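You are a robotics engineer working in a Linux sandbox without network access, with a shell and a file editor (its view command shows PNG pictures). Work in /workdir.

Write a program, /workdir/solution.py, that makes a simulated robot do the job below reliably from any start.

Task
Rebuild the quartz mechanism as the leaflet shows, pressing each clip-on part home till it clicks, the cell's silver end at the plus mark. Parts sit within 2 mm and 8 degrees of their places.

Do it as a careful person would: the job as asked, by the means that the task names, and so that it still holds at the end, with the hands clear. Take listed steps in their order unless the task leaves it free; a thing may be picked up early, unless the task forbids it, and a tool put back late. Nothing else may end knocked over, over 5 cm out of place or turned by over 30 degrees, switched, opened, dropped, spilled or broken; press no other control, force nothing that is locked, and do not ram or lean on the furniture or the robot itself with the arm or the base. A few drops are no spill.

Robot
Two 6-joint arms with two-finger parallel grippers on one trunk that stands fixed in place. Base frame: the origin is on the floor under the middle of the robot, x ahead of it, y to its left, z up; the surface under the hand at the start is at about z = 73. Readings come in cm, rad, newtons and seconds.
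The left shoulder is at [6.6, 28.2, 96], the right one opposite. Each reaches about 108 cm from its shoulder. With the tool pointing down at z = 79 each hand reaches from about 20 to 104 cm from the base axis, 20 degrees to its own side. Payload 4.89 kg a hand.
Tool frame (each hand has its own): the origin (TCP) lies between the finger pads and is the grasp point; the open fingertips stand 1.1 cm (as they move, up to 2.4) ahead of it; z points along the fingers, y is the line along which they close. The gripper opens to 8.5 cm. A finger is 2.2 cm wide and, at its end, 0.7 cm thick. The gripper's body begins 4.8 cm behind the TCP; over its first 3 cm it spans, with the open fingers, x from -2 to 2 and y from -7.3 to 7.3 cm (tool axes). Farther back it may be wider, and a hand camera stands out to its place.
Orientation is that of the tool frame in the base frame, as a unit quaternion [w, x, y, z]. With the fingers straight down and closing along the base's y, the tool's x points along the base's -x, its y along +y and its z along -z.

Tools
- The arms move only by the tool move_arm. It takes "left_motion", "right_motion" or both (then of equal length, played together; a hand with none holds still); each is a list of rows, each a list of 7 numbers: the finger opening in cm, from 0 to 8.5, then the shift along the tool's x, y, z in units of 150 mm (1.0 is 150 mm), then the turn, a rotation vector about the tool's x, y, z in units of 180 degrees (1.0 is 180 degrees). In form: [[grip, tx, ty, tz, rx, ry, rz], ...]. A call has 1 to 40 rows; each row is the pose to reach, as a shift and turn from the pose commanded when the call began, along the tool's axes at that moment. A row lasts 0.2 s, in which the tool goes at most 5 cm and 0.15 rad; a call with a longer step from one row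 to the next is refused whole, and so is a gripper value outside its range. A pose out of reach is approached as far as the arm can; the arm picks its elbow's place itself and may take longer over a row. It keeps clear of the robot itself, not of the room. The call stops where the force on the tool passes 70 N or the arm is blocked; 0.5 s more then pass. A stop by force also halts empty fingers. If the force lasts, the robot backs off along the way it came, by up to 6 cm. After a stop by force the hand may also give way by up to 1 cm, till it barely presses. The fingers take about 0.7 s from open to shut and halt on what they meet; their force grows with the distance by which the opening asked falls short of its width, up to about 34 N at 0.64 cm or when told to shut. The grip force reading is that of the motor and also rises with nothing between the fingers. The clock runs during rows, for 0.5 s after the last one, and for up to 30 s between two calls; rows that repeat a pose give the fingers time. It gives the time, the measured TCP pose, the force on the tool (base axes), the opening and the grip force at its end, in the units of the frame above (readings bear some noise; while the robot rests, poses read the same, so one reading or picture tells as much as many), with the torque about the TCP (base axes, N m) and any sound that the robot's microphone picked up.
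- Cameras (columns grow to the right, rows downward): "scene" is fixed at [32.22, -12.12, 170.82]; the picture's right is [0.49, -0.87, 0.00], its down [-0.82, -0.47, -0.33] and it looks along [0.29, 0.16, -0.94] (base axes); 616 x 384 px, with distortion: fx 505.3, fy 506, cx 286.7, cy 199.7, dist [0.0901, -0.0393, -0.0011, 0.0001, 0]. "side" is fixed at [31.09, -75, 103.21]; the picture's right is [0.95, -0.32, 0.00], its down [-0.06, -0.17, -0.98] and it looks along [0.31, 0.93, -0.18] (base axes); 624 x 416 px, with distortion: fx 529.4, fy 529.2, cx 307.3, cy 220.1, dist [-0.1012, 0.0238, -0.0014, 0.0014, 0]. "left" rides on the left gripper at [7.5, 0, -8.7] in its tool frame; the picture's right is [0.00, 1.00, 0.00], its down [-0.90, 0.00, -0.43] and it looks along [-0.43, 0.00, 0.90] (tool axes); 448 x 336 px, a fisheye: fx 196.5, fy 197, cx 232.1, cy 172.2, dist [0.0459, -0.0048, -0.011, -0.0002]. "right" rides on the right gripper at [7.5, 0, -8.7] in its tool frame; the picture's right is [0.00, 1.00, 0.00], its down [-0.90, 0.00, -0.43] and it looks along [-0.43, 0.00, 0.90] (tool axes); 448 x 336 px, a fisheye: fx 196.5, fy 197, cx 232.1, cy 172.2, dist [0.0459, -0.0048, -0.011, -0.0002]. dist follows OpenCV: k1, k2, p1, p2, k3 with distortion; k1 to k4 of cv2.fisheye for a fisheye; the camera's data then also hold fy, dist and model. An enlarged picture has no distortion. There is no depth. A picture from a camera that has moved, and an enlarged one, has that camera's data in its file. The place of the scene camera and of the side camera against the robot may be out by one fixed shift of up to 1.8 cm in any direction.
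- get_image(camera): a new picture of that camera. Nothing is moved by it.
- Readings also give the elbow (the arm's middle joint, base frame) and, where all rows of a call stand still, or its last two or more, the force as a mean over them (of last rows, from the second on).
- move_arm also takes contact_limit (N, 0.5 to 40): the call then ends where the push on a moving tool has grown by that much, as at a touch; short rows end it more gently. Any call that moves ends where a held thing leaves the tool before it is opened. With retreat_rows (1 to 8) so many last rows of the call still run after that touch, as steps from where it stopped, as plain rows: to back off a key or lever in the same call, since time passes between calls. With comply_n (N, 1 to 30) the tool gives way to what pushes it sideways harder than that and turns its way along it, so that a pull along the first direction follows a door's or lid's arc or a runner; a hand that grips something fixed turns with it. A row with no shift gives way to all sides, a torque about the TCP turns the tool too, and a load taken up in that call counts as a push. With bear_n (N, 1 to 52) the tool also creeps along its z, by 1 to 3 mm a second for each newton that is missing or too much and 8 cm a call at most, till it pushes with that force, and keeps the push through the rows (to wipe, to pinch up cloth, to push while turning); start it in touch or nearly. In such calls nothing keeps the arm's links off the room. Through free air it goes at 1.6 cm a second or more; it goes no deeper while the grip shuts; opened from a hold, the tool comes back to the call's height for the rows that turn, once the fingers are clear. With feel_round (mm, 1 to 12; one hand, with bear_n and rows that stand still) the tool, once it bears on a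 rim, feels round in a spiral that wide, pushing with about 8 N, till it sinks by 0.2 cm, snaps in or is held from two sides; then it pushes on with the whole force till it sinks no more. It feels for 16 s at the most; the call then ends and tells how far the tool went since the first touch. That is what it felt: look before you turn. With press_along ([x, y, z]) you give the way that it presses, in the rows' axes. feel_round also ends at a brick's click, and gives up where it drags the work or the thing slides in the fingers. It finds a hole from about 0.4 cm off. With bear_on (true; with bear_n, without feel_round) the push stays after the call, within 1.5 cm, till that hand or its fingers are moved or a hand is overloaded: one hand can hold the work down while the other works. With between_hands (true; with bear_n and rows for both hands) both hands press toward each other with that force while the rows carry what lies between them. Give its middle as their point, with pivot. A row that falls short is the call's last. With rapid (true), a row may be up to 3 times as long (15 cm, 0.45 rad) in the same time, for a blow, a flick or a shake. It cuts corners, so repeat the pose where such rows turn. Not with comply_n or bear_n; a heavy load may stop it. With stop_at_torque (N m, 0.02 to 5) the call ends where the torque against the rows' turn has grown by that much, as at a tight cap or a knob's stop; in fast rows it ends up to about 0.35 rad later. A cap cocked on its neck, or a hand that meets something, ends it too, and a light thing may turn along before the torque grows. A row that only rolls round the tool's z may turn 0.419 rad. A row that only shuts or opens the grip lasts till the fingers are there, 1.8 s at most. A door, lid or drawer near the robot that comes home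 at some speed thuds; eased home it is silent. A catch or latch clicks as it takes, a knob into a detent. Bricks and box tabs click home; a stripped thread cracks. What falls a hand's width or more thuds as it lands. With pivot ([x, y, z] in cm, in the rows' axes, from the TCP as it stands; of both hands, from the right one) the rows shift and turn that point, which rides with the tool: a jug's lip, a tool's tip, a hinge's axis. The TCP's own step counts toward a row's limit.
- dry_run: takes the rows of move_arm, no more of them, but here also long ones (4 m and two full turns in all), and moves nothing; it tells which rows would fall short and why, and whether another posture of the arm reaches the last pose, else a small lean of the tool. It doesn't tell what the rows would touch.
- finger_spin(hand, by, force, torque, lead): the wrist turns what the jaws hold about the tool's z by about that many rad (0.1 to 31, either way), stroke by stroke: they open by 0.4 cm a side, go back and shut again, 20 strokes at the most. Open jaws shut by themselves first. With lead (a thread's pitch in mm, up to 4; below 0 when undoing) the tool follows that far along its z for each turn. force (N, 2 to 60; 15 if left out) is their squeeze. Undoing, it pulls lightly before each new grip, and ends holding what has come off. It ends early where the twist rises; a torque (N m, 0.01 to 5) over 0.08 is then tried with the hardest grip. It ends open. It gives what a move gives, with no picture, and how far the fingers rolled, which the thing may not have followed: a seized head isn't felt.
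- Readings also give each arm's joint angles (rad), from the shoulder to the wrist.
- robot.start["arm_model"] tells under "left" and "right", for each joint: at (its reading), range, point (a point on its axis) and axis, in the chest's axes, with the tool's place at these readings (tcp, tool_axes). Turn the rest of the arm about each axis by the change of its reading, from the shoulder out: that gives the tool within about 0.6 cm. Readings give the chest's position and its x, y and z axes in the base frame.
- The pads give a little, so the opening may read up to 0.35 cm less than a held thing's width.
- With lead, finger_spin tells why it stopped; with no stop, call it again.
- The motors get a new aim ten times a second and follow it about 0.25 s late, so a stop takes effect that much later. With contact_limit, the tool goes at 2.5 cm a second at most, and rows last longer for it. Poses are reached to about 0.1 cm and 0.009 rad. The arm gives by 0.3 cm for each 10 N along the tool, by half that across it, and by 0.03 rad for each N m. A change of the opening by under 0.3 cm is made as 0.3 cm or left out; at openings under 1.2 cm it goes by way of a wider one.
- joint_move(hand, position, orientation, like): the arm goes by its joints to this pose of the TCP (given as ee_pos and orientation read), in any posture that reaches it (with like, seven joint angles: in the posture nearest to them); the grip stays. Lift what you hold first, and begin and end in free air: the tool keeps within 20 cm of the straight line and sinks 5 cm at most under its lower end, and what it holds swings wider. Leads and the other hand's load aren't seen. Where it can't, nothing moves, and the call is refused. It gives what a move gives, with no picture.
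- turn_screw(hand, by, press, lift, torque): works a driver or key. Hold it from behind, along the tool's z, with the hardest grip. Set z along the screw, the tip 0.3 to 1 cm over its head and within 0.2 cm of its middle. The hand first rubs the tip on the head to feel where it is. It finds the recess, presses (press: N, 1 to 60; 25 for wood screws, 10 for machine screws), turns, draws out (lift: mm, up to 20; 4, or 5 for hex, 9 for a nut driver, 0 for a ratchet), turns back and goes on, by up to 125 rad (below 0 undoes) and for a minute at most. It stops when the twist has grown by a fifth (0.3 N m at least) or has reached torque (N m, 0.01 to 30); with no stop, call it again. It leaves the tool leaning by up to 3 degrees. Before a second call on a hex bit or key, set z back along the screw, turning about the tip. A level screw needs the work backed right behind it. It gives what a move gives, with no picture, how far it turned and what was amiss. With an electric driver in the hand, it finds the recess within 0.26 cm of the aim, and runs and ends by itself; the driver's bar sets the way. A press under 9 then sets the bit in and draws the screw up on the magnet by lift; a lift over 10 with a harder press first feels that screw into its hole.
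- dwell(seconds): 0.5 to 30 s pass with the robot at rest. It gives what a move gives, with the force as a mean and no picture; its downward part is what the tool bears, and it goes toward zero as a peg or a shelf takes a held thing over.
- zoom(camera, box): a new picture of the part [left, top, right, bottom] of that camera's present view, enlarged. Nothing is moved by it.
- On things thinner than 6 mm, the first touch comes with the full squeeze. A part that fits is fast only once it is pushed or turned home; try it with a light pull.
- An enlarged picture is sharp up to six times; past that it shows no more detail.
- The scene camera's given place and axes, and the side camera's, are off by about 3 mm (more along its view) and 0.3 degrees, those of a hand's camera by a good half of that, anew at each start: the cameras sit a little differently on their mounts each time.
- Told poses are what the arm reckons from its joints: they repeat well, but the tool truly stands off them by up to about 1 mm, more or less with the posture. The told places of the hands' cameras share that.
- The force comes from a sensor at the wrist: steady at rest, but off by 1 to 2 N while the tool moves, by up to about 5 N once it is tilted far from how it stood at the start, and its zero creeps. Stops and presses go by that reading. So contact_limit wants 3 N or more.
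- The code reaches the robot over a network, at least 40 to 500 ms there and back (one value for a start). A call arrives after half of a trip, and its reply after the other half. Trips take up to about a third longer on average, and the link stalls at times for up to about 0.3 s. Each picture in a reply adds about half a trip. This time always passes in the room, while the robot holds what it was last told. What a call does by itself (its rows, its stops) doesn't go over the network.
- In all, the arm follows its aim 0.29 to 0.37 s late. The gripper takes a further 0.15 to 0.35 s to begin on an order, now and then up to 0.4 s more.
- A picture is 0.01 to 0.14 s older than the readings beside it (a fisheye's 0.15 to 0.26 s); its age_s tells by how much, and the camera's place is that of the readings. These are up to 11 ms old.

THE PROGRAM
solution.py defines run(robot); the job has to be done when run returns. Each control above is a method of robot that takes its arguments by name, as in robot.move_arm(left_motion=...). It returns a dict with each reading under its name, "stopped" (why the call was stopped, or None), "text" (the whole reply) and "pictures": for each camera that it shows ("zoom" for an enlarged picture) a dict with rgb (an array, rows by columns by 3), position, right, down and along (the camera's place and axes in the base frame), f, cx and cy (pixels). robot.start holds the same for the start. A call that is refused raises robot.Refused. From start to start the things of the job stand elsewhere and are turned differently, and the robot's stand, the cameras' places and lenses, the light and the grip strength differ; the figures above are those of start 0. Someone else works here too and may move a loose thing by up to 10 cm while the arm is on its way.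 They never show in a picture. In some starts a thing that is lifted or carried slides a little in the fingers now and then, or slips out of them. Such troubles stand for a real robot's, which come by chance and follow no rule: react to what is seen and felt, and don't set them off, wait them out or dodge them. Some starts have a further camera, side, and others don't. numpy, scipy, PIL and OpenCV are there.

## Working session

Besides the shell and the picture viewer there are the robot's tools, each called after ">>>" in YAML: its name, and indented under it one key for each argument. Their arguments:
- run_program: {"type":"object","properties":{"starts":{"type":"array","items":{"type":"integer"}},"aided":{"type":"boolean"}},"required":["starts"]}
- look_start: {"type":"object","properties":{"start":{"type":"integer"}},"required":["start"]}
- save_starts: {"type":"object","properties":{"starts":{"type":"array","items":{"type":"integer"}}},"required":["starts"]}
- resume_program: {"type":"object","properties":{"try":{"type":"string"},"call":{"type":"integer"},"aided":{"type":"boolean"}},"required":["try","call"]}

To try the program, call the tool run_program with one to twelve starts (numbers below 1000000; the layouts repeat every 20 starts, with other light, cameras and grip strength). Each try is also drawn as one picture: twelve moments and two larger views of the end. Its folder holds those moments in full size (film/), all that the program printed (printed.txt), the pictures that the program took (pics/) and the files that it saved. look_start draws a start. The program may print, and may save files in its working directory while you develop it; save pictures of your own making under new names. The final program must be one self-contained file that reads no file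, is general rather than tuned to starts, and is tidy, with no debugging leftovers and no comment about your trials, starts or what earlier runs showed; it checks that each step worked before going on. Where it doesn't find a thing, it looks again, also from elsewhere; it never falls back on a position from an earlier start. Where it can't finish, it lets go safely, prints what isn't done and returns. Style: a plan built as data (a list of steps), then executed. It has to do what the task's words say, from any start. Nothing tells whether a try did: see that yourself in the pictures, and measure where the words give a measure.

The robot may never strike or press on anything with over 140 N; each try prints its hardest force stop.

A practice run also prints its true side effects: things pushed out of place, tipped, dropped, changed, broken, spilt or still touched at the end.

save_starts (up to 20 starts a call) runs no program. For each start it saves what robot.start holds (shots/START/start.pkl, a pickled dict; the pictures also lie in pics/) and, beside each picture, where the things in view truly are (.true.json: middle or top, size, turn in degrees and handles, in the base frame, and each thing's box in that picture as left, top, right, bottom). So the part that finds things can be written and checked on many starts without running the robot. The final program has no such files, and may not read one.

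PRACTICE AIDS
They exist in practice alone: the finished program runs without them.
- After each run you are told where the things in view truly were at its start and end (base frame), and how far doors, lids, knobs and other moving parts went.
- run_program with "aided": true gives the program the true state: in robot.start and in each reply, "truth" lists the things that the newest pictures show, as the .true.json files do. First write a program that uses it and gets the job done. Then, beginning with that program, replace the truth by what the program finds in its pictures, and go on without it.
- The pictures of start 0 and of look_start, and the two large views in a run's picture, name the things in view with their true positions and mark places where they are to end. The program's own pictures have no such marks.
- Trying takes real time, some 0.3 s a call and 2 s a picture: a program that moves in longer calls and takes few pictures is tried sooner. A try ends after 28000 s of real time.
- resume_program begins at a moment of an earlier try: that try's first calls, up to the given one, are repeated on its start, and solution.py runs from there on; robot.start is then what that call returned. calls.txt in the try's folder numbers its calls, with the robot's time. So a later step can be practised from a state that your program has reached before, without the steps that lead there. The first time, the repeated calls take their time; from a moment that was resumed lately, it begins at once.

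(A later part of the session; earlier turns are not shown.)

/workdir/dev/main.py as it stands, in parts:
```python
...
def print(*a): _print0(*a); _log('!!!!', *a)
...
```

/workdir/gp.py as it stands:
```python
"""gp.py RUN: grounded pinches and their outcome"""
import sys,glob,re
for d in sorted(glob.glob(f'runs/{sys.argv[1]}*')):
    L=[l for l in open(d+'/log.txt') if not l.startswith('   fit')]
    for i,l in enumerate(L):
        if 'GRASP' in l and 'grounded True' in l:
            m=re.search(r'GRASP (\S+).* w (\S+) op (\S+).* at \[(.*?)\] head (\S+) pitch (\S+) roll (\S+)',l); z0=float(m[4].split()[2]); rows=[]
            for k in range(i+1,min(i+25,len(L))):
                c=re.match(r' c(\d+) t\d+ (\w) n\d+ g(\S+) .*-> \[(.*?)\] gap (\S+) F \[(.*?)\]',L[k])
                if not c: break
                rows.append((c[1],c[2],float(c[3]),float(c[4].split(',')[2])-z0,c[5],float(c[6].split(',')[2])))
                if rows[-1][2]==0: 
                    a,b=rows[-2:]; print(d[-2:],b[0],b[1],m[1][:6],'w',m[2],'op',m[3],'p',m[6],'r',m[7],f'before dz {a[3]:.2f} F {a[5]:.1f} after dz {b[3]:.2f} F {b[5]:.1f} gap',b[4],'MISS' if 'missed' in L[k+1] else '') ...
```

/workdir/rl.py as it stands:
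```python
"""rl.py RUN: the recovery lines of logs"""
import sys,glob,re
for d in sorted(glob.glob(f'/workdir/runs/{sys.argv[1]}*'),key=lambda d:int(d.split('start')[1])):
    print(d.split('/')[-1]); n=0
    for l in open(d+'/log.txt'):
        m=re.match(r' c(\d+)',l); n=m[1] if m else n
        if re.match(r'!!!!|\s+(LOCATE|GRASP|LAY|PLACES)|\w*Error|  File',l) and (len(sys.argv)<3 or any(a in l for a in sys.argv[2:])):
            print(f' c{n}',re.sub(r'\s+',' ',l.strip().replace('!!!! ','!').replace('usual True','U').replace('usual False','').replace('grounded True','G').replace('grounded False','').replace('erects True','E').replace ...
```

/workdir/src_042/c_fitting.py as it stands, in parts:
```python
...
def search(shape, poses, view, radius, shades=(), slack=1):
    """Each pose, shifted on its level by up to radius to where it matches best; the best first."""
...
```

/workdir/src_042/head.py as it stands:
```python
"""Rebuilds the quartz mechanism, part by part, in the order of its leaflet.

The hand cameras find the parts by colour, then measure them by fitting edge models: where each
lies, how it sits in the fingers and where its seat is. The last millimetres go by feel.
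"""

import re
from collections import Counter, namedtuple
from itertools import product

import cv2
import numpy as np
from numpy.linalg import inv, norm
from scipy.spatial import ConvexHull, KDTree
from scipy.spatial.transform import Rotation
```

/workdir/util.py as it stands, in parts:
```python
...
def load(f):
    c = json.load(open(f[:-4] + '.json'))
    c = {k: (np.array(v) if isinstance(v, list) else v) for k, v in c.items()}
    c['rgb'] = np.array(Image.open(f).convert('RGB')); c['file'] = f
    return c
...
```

```bash
cd /workdir && tail -42 runs/043_start75/log.txt | grep -v "fit[0-9]" | cut -c1-170; python3 - <<'E'
import pickle,glob
import numpy as np
np.set_printoptions(suppress=True,precision=2)
f=sorted(glob.glob('shots/*/start.pkl'))[0]
s=pickle.load(open(f,'rb'))
print(f); print({k:np.array(v) for k,v in s['arm_model']['right'].items()})
E
```

```text
!!!! recover (white gear): the right arm fell short
== take white gear c169 t325 rss 316 real 423
   LAY white gear cost 0.56  pitch -12 roll 0 tilt 3 drop 0.00
 c170 t329 r n13 g0.00  -> [39.67, -5.73, 78.14] gap 0.53 F [0.9, 0.6, 2.3] 
 c171 t330 r n3 g0.00  -> [39.67, -5.72, 77.62] gap 0.53 F [-3.65, -5.04, 25.49] 
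!!!! take (white gear): the right arm fell short
== recover white gear c171 t330 
 c172 t332 r n6 g0.00  -> [39.69, -5.66, 82.44] gap 0.53 F [0.4, -0.6, -1.0] 
!!!! recover (white gear): the right arm fell short
== take white gear c172 t332 rss 316 real 432
   LAY white gear cost 0.56  pitch -12 roll 0 tilt 3 drop 0.00
 c173 t335 r n5 g0.00  -> [39.57, -5.63, 78.04] gap 0.53 F [0.1, -0.1, 0.6] 
 c174 t336 r n3 g0.00  -> [39.6, -5.65, 77.6] gap 0.53 F [-4.77, -2.73, 27.36] 
!!!! take (white gear): the right arm fell short
== recover white gear c174 t336 
 c175 t338 r n6 g0.00  -> [39.65, -5.58, 82.41] gap 0.53 F [0.7, -0.2, -0.2] 
!!!! recover (white gear): the right arm fell short
== take white gear c175 t338 rss 316 real 439
   LAY white gear cost 0.56  pitch -12 roll 0 tilt 3 drop 0.00
 c176 t340 r n5 g0.00  -> [39.58, -5.66, 78.05] gap 0.53 F [1.1, -0.3, 0.3] 
 c177 t342 r n3 g0.00  -> [39.6, -5.65, 77.6] gap 0.53 F [-5.68, -4.24, 25.44] 
!!!! take (white gear): the right arm fell short
== recover white gear c177 t342 
 c178 t344 r n6 g0.00  -> [39.55, -5.66, 82.5] gap 0.53 F [0.2, -0.2, -0.7] 
!!!! recover (white gear): the right arm fell short
== take white gear c178 t344 rss 316 real 447
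   LAY white gear cost 0.56  pitch -12 roll 0 tilt 3 drop 0.00
 c179 t346 r n5 g0.00  -> [39.56, -5.62, 77.98] gap 0.53 F [1.0, -1.2, -0.4] 
 c180 t348 r n3 g0.00  -> [39.56, -5.63, 77.57] gap 0.53 F [-5.51, -3.5, 27.78] 
!!!! take (white gear): the right arm fell short
== recover white gear c180 t348 
 c181 t350 r n6 g0.00  -> [39.63, -5.56, 82.41] gap 0.53 F [0.8, -0.1, -0.8] 
!!!! recover (white gear): the right arm fell short
== put_back white gear c181 t350 
   LAY white gear cost 0.56  pitch -12 roll 0 tilt 3 drop 0.00
 c182 t352 r n5 g0.00  -> [39.54, -5.68, 78.0] gap 0.53 F [0.8, 0.7, 0.2] 
 c183 t353 r n3 g0.00  -> [39.57, -5.68, 77.6] gap 0.53 F [-5.14, -4.1, 26.38] 
!!!! put_back (white gear): the right arm fell short
== clear_hands white gear c183 t353 
 c184 t359 r n24 g0.00  -> [41.9, -41.91, 102.16] gap 0.53 F [0.2, 0.5, 0.4] 
!!!! clear_hands (white gear): the right arm fell short
!!!! Not fitted: white gear, yellow gear, blue gear, green gear, red gear, bridge plate, silver contact, gold contact, smoky cover, hanger plate, setting wheel, red cell
shots/0/start.pkl
{'at': array([0.18, 0.2 , 0.  , 1.56, 1.76, 1.57, 0.18]), 'range': array([[-2.97,  2.97],
       [-1.66,  1.95],
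       [ 0.  ,  0.  ],
       [ 0.03,  2.86],
       [-1.15,  4.76],
       [-2.97,  2.97],
       [-3.05,  3.05]]), 'point': array([[  6.  , -42.  ,   0.  ],
       [  3.53, -28.42,   0.  ],
       [  3.53, -28.42,   0.  ],
       [ 14.24, -39.79,  41.64],
       [ 52.1 , -32.9 ,  34.16],
       [ 49.83, -20.4 ,  34.16],
       [ 59.67, -18.61,  24.16]]), 'axis': array([[ 0.  ,  0.  ,  1.  ],
       [-0.18,  0.98,  0.  ],
       [ 0.  ,  0.  ,  0.  ],
       [-0.18,  0.98,  0.  ],
       [ 0.18, -0.98,  0.  ],
       [-0.98, -0.18, -0.  ],
       [ 0.  ,  0.  , -1.  ]]), 'slides': array([False, False, False, False, False, False, False]), 'tcp': array([ 59.67, -18.61,   9.96]), 'tool_axes': array([[-1., -0., -0.],
       [-0.,  1.,  0.],
       [ 0.,  0., -1.]])}
```

```bash
cd /workdir && awk '/== take rotor/{f=1} f' runs/043_start60/log.txt | grep -E "^!!!!|LOCATE|GRASP|LAY|PLACES|== take|LIKELIEST green" | cut -c1-170 | head -60
```

```text
== take rotor c53 t86 rss 316 real 154
!!!! examine (rotor): stopped in row 7 (left hand): the held thing left the tool; the commanded pose is now the measured one
== take rotor c68 t113 rss 316 real 178
   PLACES pic 70 [[57.4, 7.4], [64.8, 8.1], [56.3, 2.8]] near [59.3  8.4 81.1]
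   LOCATE rotor pics [72, 74, 76] around [57.4  7.4 74.2] sup 0.69 share 1.0 at [57.51  7.34 73.14] tilt 96 TRUE None 7s
   GRASP rotor merit 1.35 w 0.56 op 1.06 usual False grounded True erects False at [57.01  6.46 75.9 ] head -86 pitch 24 roll 10 lay 0.86 3s
   LAY rotor cost 0.85  pitch -60 roll 0 tilt 12 drop 0.13
!!!! take (rotor): stopped in row 20 (left hand): the held thing left the tool; the commanded pose is now the measured one
== take rotor c89 t161 rss 316 real 231
   PLACES pic 91 [[67.8, 17.6], [53.2, 24.2], [66.2, 23.2]] near [66.4 29.2 77.1]
   LOCATE rotor pics [93, 95, 97] around [67.8 17.6 74.2] sup 0.36 share 1.0 at [67.99 17.8  73.31] tilt 90 TRUE None 7s
   LOCATE rotor pics [99, 101, 103] around [53.2 24.2 74.2] sup 0.64 share 1.0 at [53.38 24.4  74.2 ] tilt 96 TRUE None 6s
   GRASP rotor merit 1.66 w 0.56 op 1.46 usual False grounded True erects False at [55.14 24.23 76.6 ] head -176 pitch -48 roll -4 lay 0.64 2s
!!!! take (rotor): there is no room beside the leaflet
== take rotor c104 t206 rss 316 real 280
   PLACES pic 106 [[53.2, 24.2], [67.8, 17.5], [66.0, 23.3]] near [53.  24.4 74.4]
   LOCATE rotor pics [108, 110, 112] around [53.2 24.2 74.2] sup 0.62 share 1.0 at [53.36 24.42 74.22] tilt 96 TRUE None 7s
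   GRASP rotor merit 2.03 w 0.56 op 1.46 usual False grounded True erects False at [54.6  24.53 76.56] head 178 pitch -48 roll 3 lay 0.84 3s
!!!! take (rotor): there is no room beside the leaflet
== take rotor c113 t230 rss 316 real 306
   PLACES pic 115 [[53.2, 24.1], [67.8, 17.5], [66.2, 23.1]] near [53.  24.4 74.4]
   LOCATE rotor pics [117, 119, 121] around [53.2 24.1 74.2] sup 0.59 share 0.98 at [53.33 24.4  74.24] tilt 96 TRUE None 6s
   GRASP rotor merit 1.81 w 0.56 op 1.46 usual False grounded True erects False at [54.25 24.27 76.8 ] head -178 pitch -36 roll -3 lay 0.95 2s
   LAY rotor cost 0.93  pitch 42 roll 0 tilt 18 drop 0.15
   LAY at [48.39 -6.69 74.18] head -135
   PLACES pic 138 [[48.1, -6.5], [67.9, 17.5], [50.3, 24.3]] near [48.4 -6.7 74.2]
   LOCATE rotor pics [140, 142, 144] around [48.4 -6.7 74.2] sup 0.87 share 1.0 at [48.17 -6.91 73.8 ] tilt 0 TRUE None 6s
   GRASP rotor merit 3.33 w 0.56 op 1.46 usual True grounded False erects False at [48.13 -6.91 76.15] head -117 pitch 0 roll -0 lay 0.50 0s
== take copper coil c162 t329 rss 316 real 409
== take circuit card c183 t362 rss 316 real 439
== take white gear c207 t401 rss 316 real 475
== take yellow gear c230 t439 rss 316 real 509
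== take blue gear c281 t514 rss 337 real 581
== take green gear c302 t547 rss 337 real 614
   LIKELIEST green gear 0.13 [50.3 24.3 74. ]
   LIKELIEST green gear 0.09 [50.3 24.3 74. ]
   LIKELIEST green gear 0.08 [50.3 24.3 74. ]
   LIKELIEST green gear 0.09 [50.5 24.3 75. ]
!!!! take (green gear): not found: green gear
== take green gear c433 t710 rss 337 real 795
   LIKELIEST green gear 0.09 [50.3 24.3 74. ]
   LIKELIEST green gear 0.07 [50.3 24.3 74. ]
   LIKELIEST green gear 0.08 [50.5 24.2 75. ]
!!!! take (green gear): not found: green gear
== take green gear c499 t791 rss 337 real 909
   LIKELIEST green gear 0.09 [50.3 24.3 74. ]
   LIKELIEST green gear 0.07 [50.3 24.3 74. ]
   LIKELIEST green gear 0.08 [50.5 24.2 75. ]
!!!! take (green gear): not found: green gear
== take green gear c565 t871 rss 337 real 1001
   LIKELIEST green gear 0.09 [50.3 24.3 74. ]
   LIKELIEST green gear 0.08 [50.3 24.3 74. ]
   LIKELIEST green gear 0.09 [50.5 24.2 75. ]
!!!! take (green gear): not found: green gear
== take green gear c631 t948 rss 337 real 1079
   LIKELIEST green gear 0.09 [50.3 24.3 74. ]
   LIKELIEST green gear 0.08 [50.3 24.3 74. ]
   LIKELIEST green gear 0.09 [50.5 24.3 75. ]
!!!! take (green gear): not found: green gear
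== take green gear c697 t1024 rss 337 real 1156
```

```bash
cd /workdir && awk '/== take gold/{f=1} f' runs/043_start68/log.txt | head -75 | cut -c1-190 | grep -v "g8.50"
```

```text
== take gold contact c285 t445 rss 316 real 550
 c288 t451 r n11 g3.00  -> [61.19, -18.26, 80.58] gap 3.04 F [-0.53, 0.56, -0.11] 
   fit230 other measure_in_slot pic[289] sup 0.42 at [ 60.95  -18.255  74.   ] yaw -84.8 d [-0.    0.01 -0.  ] r [-0.  -0.  -0.2]
   fit231 other measure_in_slot pic[289] sup 0.45 at [ 60.952 -18.267  73.997] yaw -84.3 d [-0.   -0.01 -0.  ] r [-0.   0.   0.3]
   fit232 other measure_in_slot pic[289] sup 0.50 at [ 60.953 -18.266  73.993] yaw -84.3 d [-0.    0.01 -0.01] r [0.  0.  0.3]
 c290 t453 r n1 g1.13  -> [61.24, -18.2, 80.58] gap 1.16 F [-0.5, 0.7, 0.2] 
 c291 t454 r n3 g1.13  -> [61.24, -18.2, 79.15] gap 1.16 F [-0.04, 0.19, 0.08] 
 c292 t455 r n3 g1.13 con4.0 -> [61.22, -18.24, 77.84] gap 1.16 F [-0.2, 0.2, 0.3] 
 c293 t457 r n2 g0.00  -> [61.22, -18.24, 77.85] gap 0.12 F [-0.33, 0.58, 0.24] 
 c294 t458 r n3 g0.00  -> [61.21, -18.25, 80.27] gap 0.0 F [0.1, 0.6, -0.1] stopped in row 3 (right hand): the held thing left the tool
!!!! take (gold contact): stopped in row 3 (right hand): the held thing left the tool; the commanded pose is now the measured one
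== recover gold contact c294 t458 
 c295 t460 r n2 g0.65  -> [61.21, -18.25, 80.26] gap 0.6 F [0.06, 0.77, -0.21] 
 c296 t461 r n5 g0.65  -> [61.22, -18.25, 83.43] gap 0.6 F [0.3, -0.1, -0.6] 
== take gold contact c296 t461 rss 316 real 560
   PLACES pic 298 [[54.1, -35.0], [36.0, -7.6], [61.0, -18.6]] near [ 61.  -18.3  77.3]
   LOCATE gold contact pics [300, 302, 304] around [ 54.1 -35.   74.2] sup 0.55 share 0.18 at [ 53.77 -34.1   73.22] tilt 92 TRUE None 23s
   LOCATE gold contact pics [306, 308, 310] around [36.  -7.6 74.2] sup 0.52 share 0.13 at [37.41 -7.76 77.75] tilt 59 TRUE None 24s
   LOCATE gold contact pics [312, 314, 316] around [ 61.  -18.6  74.2] sup 0.52 share 0.2 at [ 60.91 -18.27  74.87] tilt 12 TRUE None 25s
   LOCATE gold contact pics [318, 320, 322] around [ 61.  -18.3  77.3] sup 0.66 share 0.17 at [ 60.93 -18.13  74.81] tilt 9 TRUE None 25s
   GRASP gold contact merit 3.07 w 0.13 op 1.03 usual True grounded False erects False at [ 60.74 -17.72  77.82] head -173 pitch 10 roll 9 lay 0.22 0s
 c324 t608 r n1 g1.03  -> [60.2, -17.29, 80.65] gap 1.0 F [-0.74, -0.61, 0.06] 
 c325 t609 r n3 g1.03  -> [60.51, -17.56, 79.07] gap 1.0 F [-0.2, 0.02, 0.31] 
 c326 t611 r n3 g1.03 con4.0 -> [60.7, -17.65, 77.82] gap 1.0 F [-1.0, 0.0, 0.1] 
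 c327 t612 r n2 g0.00  -> [60.78, -17.7, 77.82] gap 0.16 F [-0.48, 0.01, 0.01] 
 c328 t614 r n3 g0.00  -> [60.75, -17.74, 80.35] gap 0.0 F [-0.5, -0.8, 0.2] stopped in row 3 (right hand): the held thing left the tool
!!!! take (gold contact): stopped in row 3 (right hand): the held thing left the tool; the commanded pose is now the measured one
== recover gold contact c328 t614 
 c329 t615 r n2 g0.65  -> [60.75, -17.74, 80.34] gap 0.6 F [-0.61, -0.75, 0.17] 
 c330 t617 r n5 g0.65  -> [60.74, -17.74, 83.41] gap 0.6 F [-0.8, -0.5, -0.4] 
== take gold contact c330 t617 rss 316 real 745
   PLACES pic 332 [[60.7, -17.1], [54.0, -34.9], [36.0, -7.9]] near [ 60.9 -18.2  77.4]
   LOCATE gold contact pics [334, 336, 338] around [ 60.7 -17.1  74.2] sup 0.72 share 0.24 at [ 60.86 -17.81  75.13] tilt 42 TRUE None 27s
   GRASP gold contact merit 6.00 w 0.13 op 3.50 usual True grounded False erects True at [ 61.2  -18.42  77.45] head -175 pitch -0 roll 0 lay 0.14 0s
 c340 t660 r n1 g3.50  -> [61.21, -18.46, 80.59] gap 3.52 F [-0.58, 0.0, 0.3] 
 c341 t662 r n5 g3.50 con4.0 -> [61.14, -18.41, 78.75] gap 3.52 F [-0.5, 0.0, -0.1] 
 c342 t663 r n3 g3.50  -> [61.14, -18.41, 78.76] gap 3.52 F [-0.53, -0.06, -0.08] 
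 c343 t665 r n3 g3.50 con4.0 -> [61.21, -18.44, 77.47] gap 3.52 F [-0.8, 0.9, 0.2] 
 c344 t666 r n2 g0.00  -> [61.22, -18.38, 77.49] gap 0.2 F [-0.94, 1.81, 0.85] 
 c345 t668 r n2 g0.65  -> [61.2, -18.41, 77.36] gap 0.6 F [-0.95, 0.52, 0.79] 
 c346 t670 r n5 g0.65  -> [61.19, -18.43, 78.14] gap 0.6 F [-0.82, 0.38, -0.33] 
 c347 t671 r n2 g0.00  -> [61.19, -18.43, 78.14] gap 0.0 F [-0.62, 0.32, -0.2] 
 c348 t673 r n3 g0.00  -> [61.18, -18.43, 80.66] gap 0.0 F [-0.3, 0.5, -0.8] 
!!!! take (gold contact): the gold contact is not in the fingers
== recover gold contact c348 t673 
 c349 t674 r n2 g0.65  -> [61.18, -18.43, 80.67] gap 0.6 F [-0.35, 0.67, -0.66] 
 c350 t676 r n5 g0.65  -> [61.18, -18.43, 83.4] gap 0.6 F [-0.3, 0.2, 0.0] 
== take gold contact c350 t676 rss 316 real 813
   PLACES pic 352 [[61.6, 1.4], [66.0, 1.5], [54.0, -34.9]] near [ 60.9 -18.5  77.7]
   LOCATE gold contact pics [354, 356, 358] around [61.6  1.4 74.2] sup 0.5 share 0.04 at [59.98  2.83 75.1 ] tilt 81 TRUE None 26s
```

```bash
cd /workdir && cat show.py; python3 rl.py 043_start69 '!' LOCATE GRASP LAY | sed 's/pics \[[^]]*\] around \[[^]]*\]//; s/merit /m/; s/the fingers //; s/ [0-9]*s$//' | cut -c1-130; python3 gp.py 043_start69
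```

```text
"""show.py RUN fit ids -> v/a.png overlays"""
import sys
from off import *
def fits_of(run):
    d=sorted(glob.glob(f'/workdir/runs/{run}*'))[0]; V={v.n:v for v in views_of(d.split('/')[-1])}
    sh=lambda n: HOUSING if n=='housing' else SHAPES.get(n)
    return {i:(n,sh(n),P,[V[k] for k in ns],[(sh(a),b) for a,b in shades]) for i,n,P,ns,shades in pickle.load(open(d+'/fits.pkl','rb'))},V
def overlay(v,shape,T,shades=(),scale=2):
    im=cv2.resize((255*(v.rgb/255.)**0.7).astype(np.uint8),None,fx=scale,fy=scale,interpolation=cv2.INTER_CUBIC)
    E=v.outline(shape,T,shades,4) if shape else []
    if len(E):
        uv=np.round((v.trace(E,T)[0]+.5)*scale-.5).astype(int)
        for a in (0,1):
            for b in (0,1): im[uv[:,1]+a,uv[:,0]+b]=(0,255,0)
    return im[::-1,::-1]
if __name__=='__main__':
    ims=[];lab=[];run=None
    for a in sys.argv[1:]:
        if '_' in a: F,V=fits_of(a); run=a; continue
        if a[0]=='p': ims.append(overlay(V[int(a[1:])],None,None))
        else: n,s,P,vs,shades=F[int(a)]; ims.append(overlay(vs[-1],s,P,shades))
        lab.append(run[9:]+':'+a)
    n=len(ims); cols=n if n<=3 else 2 if n==4 else 3 if n<=9 else 4
    sheet(ims,'a',cols,{1:896,2:700,3:520,4:400}[cols],labels=lab)
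043_start69
 c294 !line_up (gold contact): stopped in row 4 (left hand): the held thing left the tool; the commanded pose is now the measured 
 c303 LOCATE gold contact  sup 0.85 share 0.95 at [58.36 7.98 74.92] tilt 90 TRUE None
 c303 GRASP gold contact m2.44 w 1.80 op 2.70 G at [58.04 7.49 77.25] head 57 pitch -30 roll 0 lay 0.82
 c315 LAY gold contact cost 0.84 pitch -6 roll 0 tilt 90 drop 0.03
 c321 LAY at [67.18 -8.48 73.39] head -135
 c329 LOCATE gold contact  sup 0.86 share 0.97 at [67.28 -8.44 72.91] tilt 90 TRUE None
 c329 GRASP gold contact m1.49 w 1.20 op 2.10 G at [68.27 -9.48 75.61] head 135 pitch -42 roll -0 lay 0.16
 c339 !take (gold contact): missed the gold contact
 c350 LOCATE gold contact  sup 0.71 share 0.97 at [67.37 -7.92 72.97] tilt 90 TRUE None
 c350 GRASP gold contact m1.45 w 1.20 op 2.10 G at [68.41 -8.96 75.62] head 136 pitch -42 roll 0 lay 0.16
 c359 !take (gold contact): missed the gold contact
 c370 LOCATE gold contact  sup 0.73 share 0.99 at [67.3 -7.48 73. ] tilt 90 TRUE None
 c370 GRASP gold contact m1.44 w 1.20 op 2.10 G at [68.65 -8.05 75.62] head 158 pitch -42 roll -0 lay 0.16
 c379 !take (gold contact): missed the gold contact
 c390 LOCATE gold contact  sup 0.8 share 1.0 at [67.13 -7.26 72.98] tilt 91 TRUE None
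 c390 GRASP gold contact m1.60 w 1.20 op 2.10 G at [67.99 -7.62 75.75] head 162 pitch -31 roll -1 lay 0.57
 c400 !take (gold contact): missed the gold contact
 c411 LOCATE gold contact  sup 0.84 share 0.98 at [66.51 -6.45 72.96] tilt 90 TRUE None
 c411 GRASP gold contact m1.54 w 1.20 op 2.10 G at [66.95 -7.27 75.77] head 127 pitch -30 roll -2 lay 0.55
 c421 !take (gold contact): missed the gold contact
 c431 LOCATE gold contact  sup 0.73 share 0.97 at [66.14 -6.22 73.02] tilt 90 TRUE None
 c431 GRASP gold contact m1.68 w 1.20 op 2.10 G at [65.81 -5.62 75.72] head 117 pitch 30 roll -0 lay 0.74
 c441 !take (gold contact): missed the gold contact
 c450 LOCATE gold contact  sup 0.8 share 0.93 at [66.49 -6.06 72.99] tilt 90 TRUE None
 c450 GRASP gold contact m1.67 w 1.20 op 2.10 G at [66.09 -5.36 75.73] head -63 pitch -30 roll 0 lay 0.74
 c460 !take (gold contact): missed the gold contact
 c463 !Not fitted: gold contact, smoky cover, hanger plate, setting wheel, red cell
69 314 l gold w 1.80 op 2.70 p -30 r 0 before dz -0.21 F 9.3 after dz -0.11 F 10.5 gap 1.79 
69 339 r gold w 1.20 op 2.10 p -42 r -0 before dz -0.14 F 9.5 after dz -0.08 F 9.9 gap 0.0 MISS
69 359 r gold w 1.20 op 2.10 p -42 r 0 before dz -0.16 F 7.0 after dz -0.16 F 7.2 gap 0.0 MISS
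69 379 r gold w 1.20 op 2.10 p -42 r -0 before dz -0.15 F 6.9 after dz -0.16 F 8.0 gap 0.0 MISS
69 400 r gold w 1.20 op 2.10 p -31 r -1 before dz -0.18 F 8.9 after dz -0.18 F 9.2 gap 0.0 MISS
69 421 r gold w 1.20 op 2.10 p -30 r -2 before dz -0.14 F 9.1 after dz -0.16 F 9.5 gap 0.0 MISS
69 441 l gold w 1.20 op 2.10 p 30 r -0 before dz -0.09 F 8.8 after dz -0.04 F 9.1 gap 0.0 MISS
69 460 l gold w 1.20 op 2.10 p -30 r 0 before dz -0.09 F 8.6 after dz -0.07 F 9.1 gap 0.0 MISS
```

```bash
cd /workdir && cat dev/e2.py; echo ------; cat dev/e3.py; echo -----; cat dev/e5.py; cat build.py; grep -h "HELD" runs/04[13]*/log.txt runs/038*/log.txt runs/031*/log.txt | python3 -c "
import sys,re
for l in sys.stdin:
    m=re.search(r'HELD (\w+ ?\w*) \[.*change \[([^]]*)\]',l)
    v=[float(x) for x in m[2].split()]
    if abs(v[2])>0.15: print(l.strip()[:150])
" | head -30
```

```text
# drop thin parts on bare wood and try to pinch them (aided)
def truth_of(hand,name,p):
    hand.look(p,6)
    return next((t for t in hand.robot.truth if t['name']==name),None)
def run(robot):
    robot=Traced(robot); shop=Workshop(robot); shop.check_cameras(None); shop.survey(); shop.locate_housing(None)
    sc=shop.scene
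    for name,(gx,gy,head,width) in {'stator plate':(0,1.0,90,.96),'hanger plate':(0,0.5,90,3.0),'bridge plate':(0.6,-1.2,90,7.6),'circuit card':(0,0,0,1.85),'gold contact':(0,0,0,1.2)}.items():
        try:
            shop.held=None; shop.take(name); h=shop.hand
            obs=sc.obstacles(name)
            spot=max(product(range(42,56),range(-28,10)),key=lambda p:min(norm(obs[:,:2]-p,axis=1).min(),8)-0.01*norm(np.array(p)-h.at[:2,3]))
            T=pose(*spot,TRAVEL)@pose(*-h.aim[:3,3])@h.aim
            shop.travel(h,T); h.fingers(min(h.gap+1.0,8.5)); shop.held=None
            h.go(pose(*spot,TABLE+8,np.pi),grip=8.5,rest=4)
            t=truth_of(h,name,(*spot,TABLE)); print('DROPPED',name,spot,t)
            c=np.array(t['centre']); yaw=np.radians(t['yaw'])
            P=pose(c[0],c[1],TABLE,yaw)
            if name in ('stator plate','hanger plate','bridge plate'):
                pts=cloud(SHAPES[name],np.eye(4)); mid=(pts.min(0)+pts.max(0))/2; P=P@pose(-mid[0],-mid[1])
            sc.where[name]=P
            for pitch,push in ((0,1.0),(0,4),(25,2),(-20,2)):
                G=min((P@hand_at(tips(gx,gy,0,head+k,pitch),width+.6) for k in (0,180)),key=lambda G:abs(h.twist_of(G)))
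                h.go(above(G,TABLE+8),grip=min(width+.7,8.5)); h.settle(pose(z=1.2)@G)
                h.lower(pose(z=-0.6)@G,3.0); z0=h.at[2,3]-G[2,3]
                h.send([pose(z=-push/25)@h.aim]*3); F=h.force[2]
                h.fingers(0); g1=h.gap; F1=h.force[2]
                h.rise(2.5); t=truth_of(h,name,c)
                print('  PINCH',pitch,push,'touch at',round(z0,2),'F',round(F,1),round(F1,1),'gap',g1,h.gap,t and (t['centre'],t['yaw'],t['tilt']))
                if t['centre'][2]>TABLE+1.5:
                    h.lower(pose(z=-2.45)@h.aim); h.let_go()
                else: h.fingers(1)
                h.rise(3); h.go(h.aim,grip=8.5,rest=3); t=truth_of(h,name,c)
                c2=np.array(t['centre']); P=pose(c2[0],c2[1],0,np.radians(t['yaw'])-yaw)@pose(-c[0],-c[1])@P; c,yaw=c2,np.radians(t['yaw'])
        except Exception as e: print('ERR',name,repr(e)); shop.recover(name)
    _save()
------
def truth_of(hand,name,p):
    hand.look(p,6)
    return next((t for t in hand.robot.truth if t['name']==name),None)
def run(robot):
    robot=Traced(robot); shop=Workshop(robot); shop.check_cameras(None); shop.survey(); shop.locate_housing(None)
    sc=shop.scene
    for name,(gx,gy,head,width) in {'stator plate':(0,1.0,90,.96),'hanger plate':(0,0.5,90,3.0)}.items():
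        shop.held=None; shop.take(name); h=shop.hand
        obs=sc.obstacles(name)
        spot=max(product(range(42,56),range(-20,10)),key=lambda p:min(norm(obs[:,:2]-p,axis=1).min(),8)-0.01*norm(np.array(p)-h.at[:2,3]))
        T=pose(*spot,TABLE+4.3)@pose(*-h.aim[:3,3])@h.aim
        shop.travel(h,T); h.fingers(min(h.gap+.6,8.5)); shop.held=None
        h.go(pose(*spot,TABLE+8,np.pi),grip=8.5,rest=4)
        pts=cloud(SHAPES[name],np.eye(4)); mid=(pts.min(0)+pts.max(0))/2
        for pitch,push,shut in ((0,8,0),(0,18,0),(0,3,1),(0,10,1),(-25,4,0),(-25,12,0),(-45,4,0),(-45,12,0),(-45,4,1),(-60,4,0)):
          try:
            t=truth_of(h,name,(*spot,TABLE)); c=np.array(t['centre']); spot=c[:2]
            P=pose(c[0],c[1],TABLE,np.radians(t['yaw']))@pose(-mid[0],-mid[1]); sc.where[name]=P
            hd=min((head,head+180),key=lambda k:abs(h.twist_of(P@tips(0,0,0,k))))
            p=np.radians(pitch)
            G=P@hand_at(tips(gx,gy,0,hd,pitch)@pose(1.1*(pitch<0)),width+.5)
            h.go(above(G,TABLE+8),grip=width+.6); h.settle(pose(z=1.0)@G)
            h.lower(pose(z=-0.6)@G,3.0); z0=h.at[2,3]-G[2,3]
            h.send([pose(z=-push/25)@h.aim]*3); F=h.force[2]
            h.fingers(0 if not shut else width-.12); g1=h.gap; F1=h.force[2]
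            h.send([pose(z=k*.3)@h.aim for k in range(1,11)]); t=truth_of(h,name,c)
            print(name[:6],'pitch',pitch,'push',push,'partial',shut,'touch at',round(z0,2),'F',round(F,1),round(F1,1),'gap',g1,h.gap,t and (t['centre'],t['yaw'],t['tilt']))
            if t['centre'][2]>TABLE+1.0:
                h.lower(pose(z=-(t['centre'][2]-TABLE-.3))@h.aim); h.let_go()
            h.go(pose(z=3)@h.aim,grip=max(h.grip,1)); h.go(pose(*spot,TABLE+8,np.pi),grip=8.5,rest=3)
          except Trouble as e:
            print('ERR',name,repr(e)); h.send([pose(z=k)@h.aim for k in range(1,5)]); h.go(pose(*spot,TABLE+8,np.pi),grip=8.5,rest=3)
    _save()
-----
# every chosen part is let fall once on its way; a part that is given up is skipped
import random as _random
_rnd, _todo = _random.Random(), []
_travel0 = Workshop.travel
def _travel(self, h, goal, **o):
    step = _sys._getframe(1).f_code.co_name; name = _sys._getframe(1).f_locals.get('name')
    if step in ('examine', 'line_up') and name in _todo and (step == 'line_up' or _rnd.random() < .6):
        _todo.remove(name); width = self.grasp.width
        h.go(above(h.aim, TRAVEL)); rows = h.line(h.aim, above(goal, TRAVEL), 2.0); k = max(int(_rnd.uniform(.15, 1) * len(rows)) - 2, 0); rows = rows[:k + 5]; rows += rows[-1:] * 3
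        steps = [untwist(UPRIGHT @ inv(h.aim) @ T @ UPRIGHT) for T in rows]
        rep = h.robot.move_arm(**{h.side + '_motion': [[float(v) for v in (0 if i < k else min(width + .6, 8.5), *s[:3] / 15, *s[3:] / np.pi)] for i, s in enumerate(steps)]})
        h.read(rep); h.aim = h.at if rep['stopped'] else rows[-1]; h.grip = min(width + .6, 8.5)
        raise Trouble('DROPPED')
    return _travel0(self, h, goal, **o)
Workshop.travel = _travel
def _run0(robot):
    _rnd.seed(int(abs(sum(robot.start['pictures']['scene']['position'])) * 1000) + SEED); _todo.extend(DROPS or _rnd.sample(list(PARTS), COUNT))
    shop, plan, failures, index = Workshop(robot), make_plan(), Counter(), 0
    plan = [s for s in plan if not ONLY or s.subject in ONLY or s.subject not in PARTS]
    def attempt(action, subject):
        try: getattr(shop, action)(subject); return True
        except (Trouble, robot.Refused) as trouble: _log('!!!!', f"{action} ({subject}): {trouble}"); return False
        except Exception: _log('!!!! CRASH', _tb.format_exc()); failures[subject] += 2; return False
    while index < len(plan):
        action, subject = plan[index]
        if subject == LAST and action == 'take': break
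        if attempt(action, subject): index += 1; continue
        failures[subject] += 1; attempt('recover', subject); subjects = [s.subject for s in plan]
        if failures[subject] >= 6 + (DROPS or []).count(subject) - 1:
            attempt('put_back', subject); print('GAVE UP', subject); shop.astray = shop.held = None; shop.scene.board_of.pop(subject, None)
            index = len(plan) - subjects[::-1].index(subject)
        else: index = subjects.index(subject)
    attempt('clear_hands', None)
SEED, COUNT, LAST, DROPS, ONLY = 0, 16, None, None, None
"""build.py [dev files...]: solution.py from src (+ dev wrappers)"""
import sys, glob
parts=['src/head.py']+sorted(glob.glob('src/?_*.py'))+['dev/%s.py'%a for a in sys.argv[1:]]
text=open(parts[0]).read()+''.join('\n\n'+open(p).read() for p in parts[1:])
compile(text,'solution.py','exec'); open('solution.py','w').write(text); print(len(text.splitlines()),'lines')
HELD circuit card [ 2.303 -0.003 -2.159] change [ 0.1  -0.    1.16] tilt [-22.    0.1] sup 0.81 pic 360
HELD circuit card [ 1.976 -0.01  -2.676] change [-0.226 -0.008  0.643] tilt [-11.4   0.1] sup 0.75 pic 362
HELD red gear [-0.059 -0.005 -2.96 ] change [-0.064 -0.005 -0.182] tilt [ 5.3 -0. ] sup 0.58 pic 711
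HELD yellow gear [-0.035 -0.014 -3.216] change [-0.014 -0.014 -0.155] tilt [0.2 0. ] sup 0.77 pic 425
HELD red cell [-0.184  0.005 -2.758] change [-0.283  0.005 -0.173] tilt [-1.4  0. ] sup 0.61 pic 490
HELD white gear [-0.088 -0.005 -2.804] change [-0.101 -0.005  0.209] tilt [14.5  1. ] sup 0.71 pic 163
HELD stator plate [ 0.833 -0.008 -2.239] change [ 0.184 -0.008  0.5  ] tilt [17.1 -0.2] sup 0.83 pic 41
HELD yellow gear [-0.172 -0.008 -3.789] change [-0.309 -0.004 -0.409] tilt [0.1 0. ] sup 0.78 pic 254
HELD yellow gear [-0.195 -0.003 -3.829] change [-0.33  -0.    -0.448] tilt [ 0.3 -0. ] sup 0.81 pic 258
HELD yellow gear [-0.17  -0.008 -3.787] change [-0.31  -0.01  -0.406] tilt [0. 0.] sup 0.74 pic 264
HELD yellow gear [-0.183 -0.007 -3.807] change [-0.319 -0.002 -0.426] tilt [ 0.1 -0. ] sup 0.79 pic 268
```

```bash
cd /workdir && python3 - <<'E'
import json,glob
f=sorted(glob.glob('shots/0/**/*.true.json',recursive=True))[0]
d=json.load(open(f)); 
d=d['things'] if isinstance(d,dict) and 'things' in d else d
for t in d:
    if 'gold' in t['name'] or 'card' in t['name']: print(t)
E
cat src/c_fitting.py; grep -n "yellow gear\b" runs/043_start63/log.txt | grep -E "HELD|==|!!!!" | cut -c1-150
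```

```text
{'name': 'circuit card', 'centre': [61.6, -11.9, 74.9], 'size': [3.8, 0.5, 1.9], 'yaw': -89.0, 'tilt': 5, 'foot_top_z': [74.0, 75.9], 'box': [60, 160, 71, 162]}
{'name': 'gold contact', 'centre': [61.9, -17.5, 74.9], 'size': [0.2, 1.2, 1.8], 'yaw': -89.0, 'tilt': 5, 'foot_top_z': [74.0, 75.8], 'box': [50, 160, 55, 166]}
# ---------------------------------------------------------------- fitting shapes to pictures

Fit = namedtuple("Fit", "pose support")
BINS = 8


class View:
    """A picture without distortion, and where its camera stood."""

    def __init__(self, picture, camera, shades=()):
        self.rgb, self.camera, self.shades = picture["rgb"], camera, list(shades)
        self.finger_row, self.maps, self.up = np.inf, {}, UP
        self.f, self.centre = picture["f"], np.array([picture["cx"], picture["cy"]])
        self.eye, self.size = camera[:3, 3], np.array(self.rgb.shape[1::-1])
        self.smooth = cv2.GaussianBlur(self.rgb.astype(np.float32), (0, 0), 0.7)

    def project(self, points):
        seen = carry(inv(self.camera), points)
        return self.f * seen[..., :2] / seen[..., 2:] + self.centre

    def shrunk(self, scale):
        rgb = cv2.resize(self.rgb, None, fx=scale, fy=scale, interpolation=cv2.INTER_AREA)
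        cx, cy = (self.centre + 0.5) * scale - 0.5
        return View({"rgb": rgb, "f": self.f * scale, "cx": cx, "cy": cy}, self.camera, self.shades)

    def on_level(self, pixels, point):
        """Where the lines of sight through these pixels meet the level plane through a point."""
        flat = (np.asarray(pixels, float) - self.centre) / self.f
        way = np.concatenate([flat, np.ones_like(flat[..., :1])], axis=-1) @ self.camera[:3, :3].T
        return self.eye + way * ((point - self.eye) @ self.up) / (way @ self.up)[..., None]

    def inside(self, pixels, margin=0):
        return ((pixels > margin) & (pixels < self.size - 1 - margin)).all(axis=-1)

    def sample(self, pixels):
        return cv2.remap(self.smooth, pixels.astype(np.float32), None, cv2.INTER_CUBIC,
                         borderMode=cv2.BORDER_REPLICATE)

    def outline(self, shape, T, shades=(), spacing=5.0):
        """The shape's edges that this view sees, as points and tangents in the shape's frame."""
        step = spacing * max(norm(self.eye - T[:3, 3]), 8) / self.f
        edges = np.vstack([solid.edges(carry(inv(T), self.eye), step) for solid in shape])
        edges = edges[self.inside(self.project(carry(T, edges[:, :3])), 6)]
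        return edges[~hidden(carry(T, edges[:, :3]), self.eye, [(shape, T), *shades, *self.shades])]

    def trace(self, edges, T):
        """Pixels and normals of edges in the picture."""
        pixels = self.project(carry(T, edges[:, :3]))
        ahead = self.project(carry(T, edges[:, :3] + 1e-3 * edges[:, 3:]))
        return pixels, unit(ahead - pixels)[:, ::-1] * [1, -1]

    def edge_offsets(self, pixels, normals, reach):
        """How far along each normal the picture has an edge, and how clear that is (0 to 1)."""
        steps = np.arange(-reach - 1, reach + 1.01, 0.5)
        across = pixels[:, None] + steps[None, :, None] * normals[:, None]
        along = normals[:, None, ::-1] * [-1, 1]
        profile = sum(self.sample(across + k * along) for k in (-1.5, 0, 1.5)) / 3
        slope, steps = norm(profile[:, 2:] - profile[:, :-2], axis=2), steps[2:-2]
        left, middle, right = slope[:, :-2], slope[:, 1:-1], slope[:, 2:]
        peaks = middle * (middle >= left) * (middle > right) * np.exp(-(steps / reach) ** 2)
        best = np.arange(len(peaks)), peaks.argmax(axis=1)
        a, b, c = left[best], middle[best], right[best]
        clear = np.clip((b / (profile.mean(axis=(1, 2)) + 20) - 0.03) / 0.12, 0, 1) * (peaks[best] > 0)
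        return np.where(clear > 0, steps[best[1]] + 0.25 * (a - c) / (a - 2 * b + c - 1e-6), 0), clear

    def edge_maps(self, slack):
        """For each direction, how clearly an edge runs so within slack pixels of each pixel."""
        dx, dy = (cv2.Sobel(self.smooth, -1, *order) / 8 for order in ((1, 0), (0, 1)))
        light = cv2.blur(self.smooth.mean(axis=2), (9, 9)) + 20
        angles = np.arange(BINS) * np.pi / BINS
        slopes = np.array([norm(np.cos(a) * dx + np.sin(a) * dy, axis=2) / light for a in angles])
        whole = slopes.max(axis=0) + 1e-6
        maps = (slopes / whole) ** 8 * whole ** 2 / (whole ** 2 + 0.05 ** 2)
        disc = cv2.getStructuringElement(cv2.MORPH_ELLIPSE, (2 * slack + 1,) * 2)
        maps = [cv2.GaussianBlur(cv2.dilate(m.astype(np.float32), disc), (0, 0), 1.0) for m in maps]
        return [m - cv2.blur(m, (41, 41)) / 2 for m in maps]


def edge_scores(maps, pixels, normals, width, height):
    """How well these edges match the maps, for each shift to the right and down."""
    bins = np.round(np.arctan2(normals[:, 1], normals[:, 0]) * BINS / np.pi).astype(int) % BINS
    return sum(maps[k][v:v + height, u:u + width] for k, (u, v) in zip(bins, np.round(pixels).astype(int))) / len(bins)


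def search(shape, poses, view, radius, shades=(), slack=1):
    """Each pose, shifted on its level by up to radius to where it matches best; the best first."""
    span = int(np.ceil(radius * view.f / norm(view.eye - poses[0][:3, 3])))
    if slack not in view.maps:
        view.maps[slack] = view.edge_maps(slack)
    maps = [np.pad(m, span) for m in view.maps[slack]]
    found = []
    for T in poses:
        edges = view.outline(shape, T, shades)
        if len(edges) < 8:
            found.append(Fit(T, -1.0))
            continue
        pixels, normals = view.trace(edges[::1 + len(edges) // 250], T)
        score = edge_scores(maps, pixels, normals, 2 * span + 1, 2 * span + 1)
        shift = np.array(np.unravel_index(score.argmax(), score.shape))[::-1] - span
        middle = carry(T, edges[:, :3].mean(axis=0))
        moved = view.on_level(view.project(middle) + shift, middle) - middle
        found.append(Fit(twist(moved) @ T, float(score.max())))
    return sorted(found, key=lambda match: -match.support)


def apart(edges, eye, spacing):
    """Those edges that are not seen in the same place as another."""
    across = np.cross(edges[:, :3], unit(eye))
    return edges[np.unique(np.round(across / spacing), axis=0, return_index=True)[1]]


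def search_all_round(shape, middle, size, views, places, count):
    """The shape in so many chance turns, each with its middle at the place where all views match best."""
    pad, centre, outlines, found = 90, places.mean(axis=0), {}, []
    maps = [np.pad(view.edge_maps(1), ((0, 0), (pad, pad), (pad, pad))) for view in views]
    spots = [np.round(view.project(places).clip(-30, view.size + 30)).astype(int) + pad for view in views]
    windows = [(spot.min(axis=0), np.ptp(spot, axis=0) + 1, spot - spot.min(axis=0)) for spot in spots]
    for turn in Rotation.random(count).as_rotvec():
        T, score = twist(centre, turn) @ twist(-middle), 0
        for view, edge_maps, (corner, extent, spot) in zip(views, maps, windows):
            eye = carry(inv(T), view.eye)
            side = tuple(np.round(6 * unit(eye - middle)))
            if side not in outlines:
                edges = np.vstack([solid.edges(eye, size / 12) for solid in shape])
                outlines[side] = apart(edges[~hidden(edges[:, :3], eye, [(shape, np.eye(4))])], eye, size / 6)
            pixels, normals = view.trace(outlines[side], T)
            scores = edge_scores(edge_maps, pixels - view.project(centre) + corner, normals, *extent)
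            score = score + (scores[spot[:, 1], spot[:, 0]] - 0.25) * len(pixels)
        found.append(Fit(twist(places[score.argmax()] - centre) @ T, score.max()))
    return sorted(found, key=lambda match: -match.support)


def best_of(fits):
    return max(fits, key=lambda match: match.support)


def fit(shape, T, views, play, shades=(), reaches=(6, 4, 3, 2.5, 2, 2), prior=None, frame=None):
    """The pose at which the shape's edges lie on the pictures'.

    It may leave the prior pose by about play (three shifts, three turns), reckoned in the given
    frame. The support is the share of the edges that the pictures bear out.
    """
    prior = T if prior is None else prior
    frame = prior if frame is None else frame
    local = inv(frame) @ prior
    state, stiffness = untwist(inv(frame) @ T @ inv(local)), np.maximum(play, 1e-5) ** -2.0
    for count, reach in enumerate(reaches):
        if count % 3 == 0:
            outlines = [(view, view.outline(shape, T, shades)) for view in views]
            outlines = [(view, edges) for view, edges in outlines if len(edges)]
        if not outlines:
            return Fit(T, 0.0)
        slopes, offsets, clear = [], [], []
        for view, edges in outlines:
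            pixels, normals = view.trace(edges, T)
            seen = carry(inv(view.camera) @ T, edges[:, :3])
            pull = np.column_stack([normals, -(normals * seen[:, :2]).sum(axis=1) / seen[:, 2]])
            pull = view.f / seen[:, 2:] * pull @ view.camera[:3, :3].T @ frame[:3, :3]
            lever = carry(inv(frame) @ T, edges[:, :3]) - state[:3]
            slopes.append(np.hstack([pull, np.cross(lever, pull)]))
            for kept, more in zip((offsets, clear), view.edge_offsets(pixels, normals, reach)):
                kept.append(more)
        slopes, offsets, clear = np.vstack(slopes), np.concatenate(offsets), np.concatenate(clear)
        change = np.zeros(6)
        for _ in range(4):
            weights = clear / (1 + ((offsets - slopes @ change) / (0.3 * reach)) ** 2) ** 2 / 4
            change = np.linalg.solve(slopes.T @ (slopes * weights[:, None]) + np.diag(stiffness),
                                     slopes.T @ (weights * offsets) - stiffness * state)
        state = state + change
        T = frame @ twist(state[:3], state[3:]) @ local
    borne_out = np.minimum(3 * clear, 1) * (np.abs(offsets - slopes @ change) < 0.9)
    return Fit(T, float(borne_out.mean()))
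292:== take yellow gear c144 t300 rss 317 real 363
305:== examine yellow gear c155 t324 
311:   HELD yellow gear [ 0.012  0.002 -3.069] change [ 0.034  0.002 -0.006] tilt [ 0. -0.] sup 0.58 pic 157
312:== line_up yellow gear c157 t330 
318:   HELD yellow gear [-0.231  0.006 -3.069] change [-0.243  0.004 -0.   ] tilt [-0.1 -0. ] sup 0.44 pic 159
324:   HELD yellow gear [-0.241  0.021 -3.065] change [-0.252  0.019  0.004] tilt [0. 0.] sup 0.45 pic 161
330:   HELD yellow gear [-0.237 -0.031 -3.062] change [ 0.003 -0.053  0.003] tilt [0.3 0. ] sup 0.43 pic 163
334:== insert yellow gear c165 t348 
337:== release yellow gear c167 t352 
340:== inspect yellow gear c169 t356 
343:!!!! inspect (yellow gear): the yellow gear is not in its seat
344:== recover yellow gear c171 t359 
346:== take yellow gear c172 t362 rss 317 real 435
383:== examine yellow gear c208 t461 
390:   HELD yellow gear [ 0.044 -0.004 -3.172] change [ 0.057 -0.004 -0.133] tilt [-0.  0.] sup 0.81 pic 211
391:== line_up yellow gear c211 t469 
397:   HELD yellow gear [ 0.045 -0.003 -3.169] change [0.001 0.001 0.003] tilt [0.1 0. ] sup 0.8 pic 213
401:== insert yellow gear c215 t478 
404:== release yellow gear c217 t482 
407:== inspect yellow gear c219 t486 
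```

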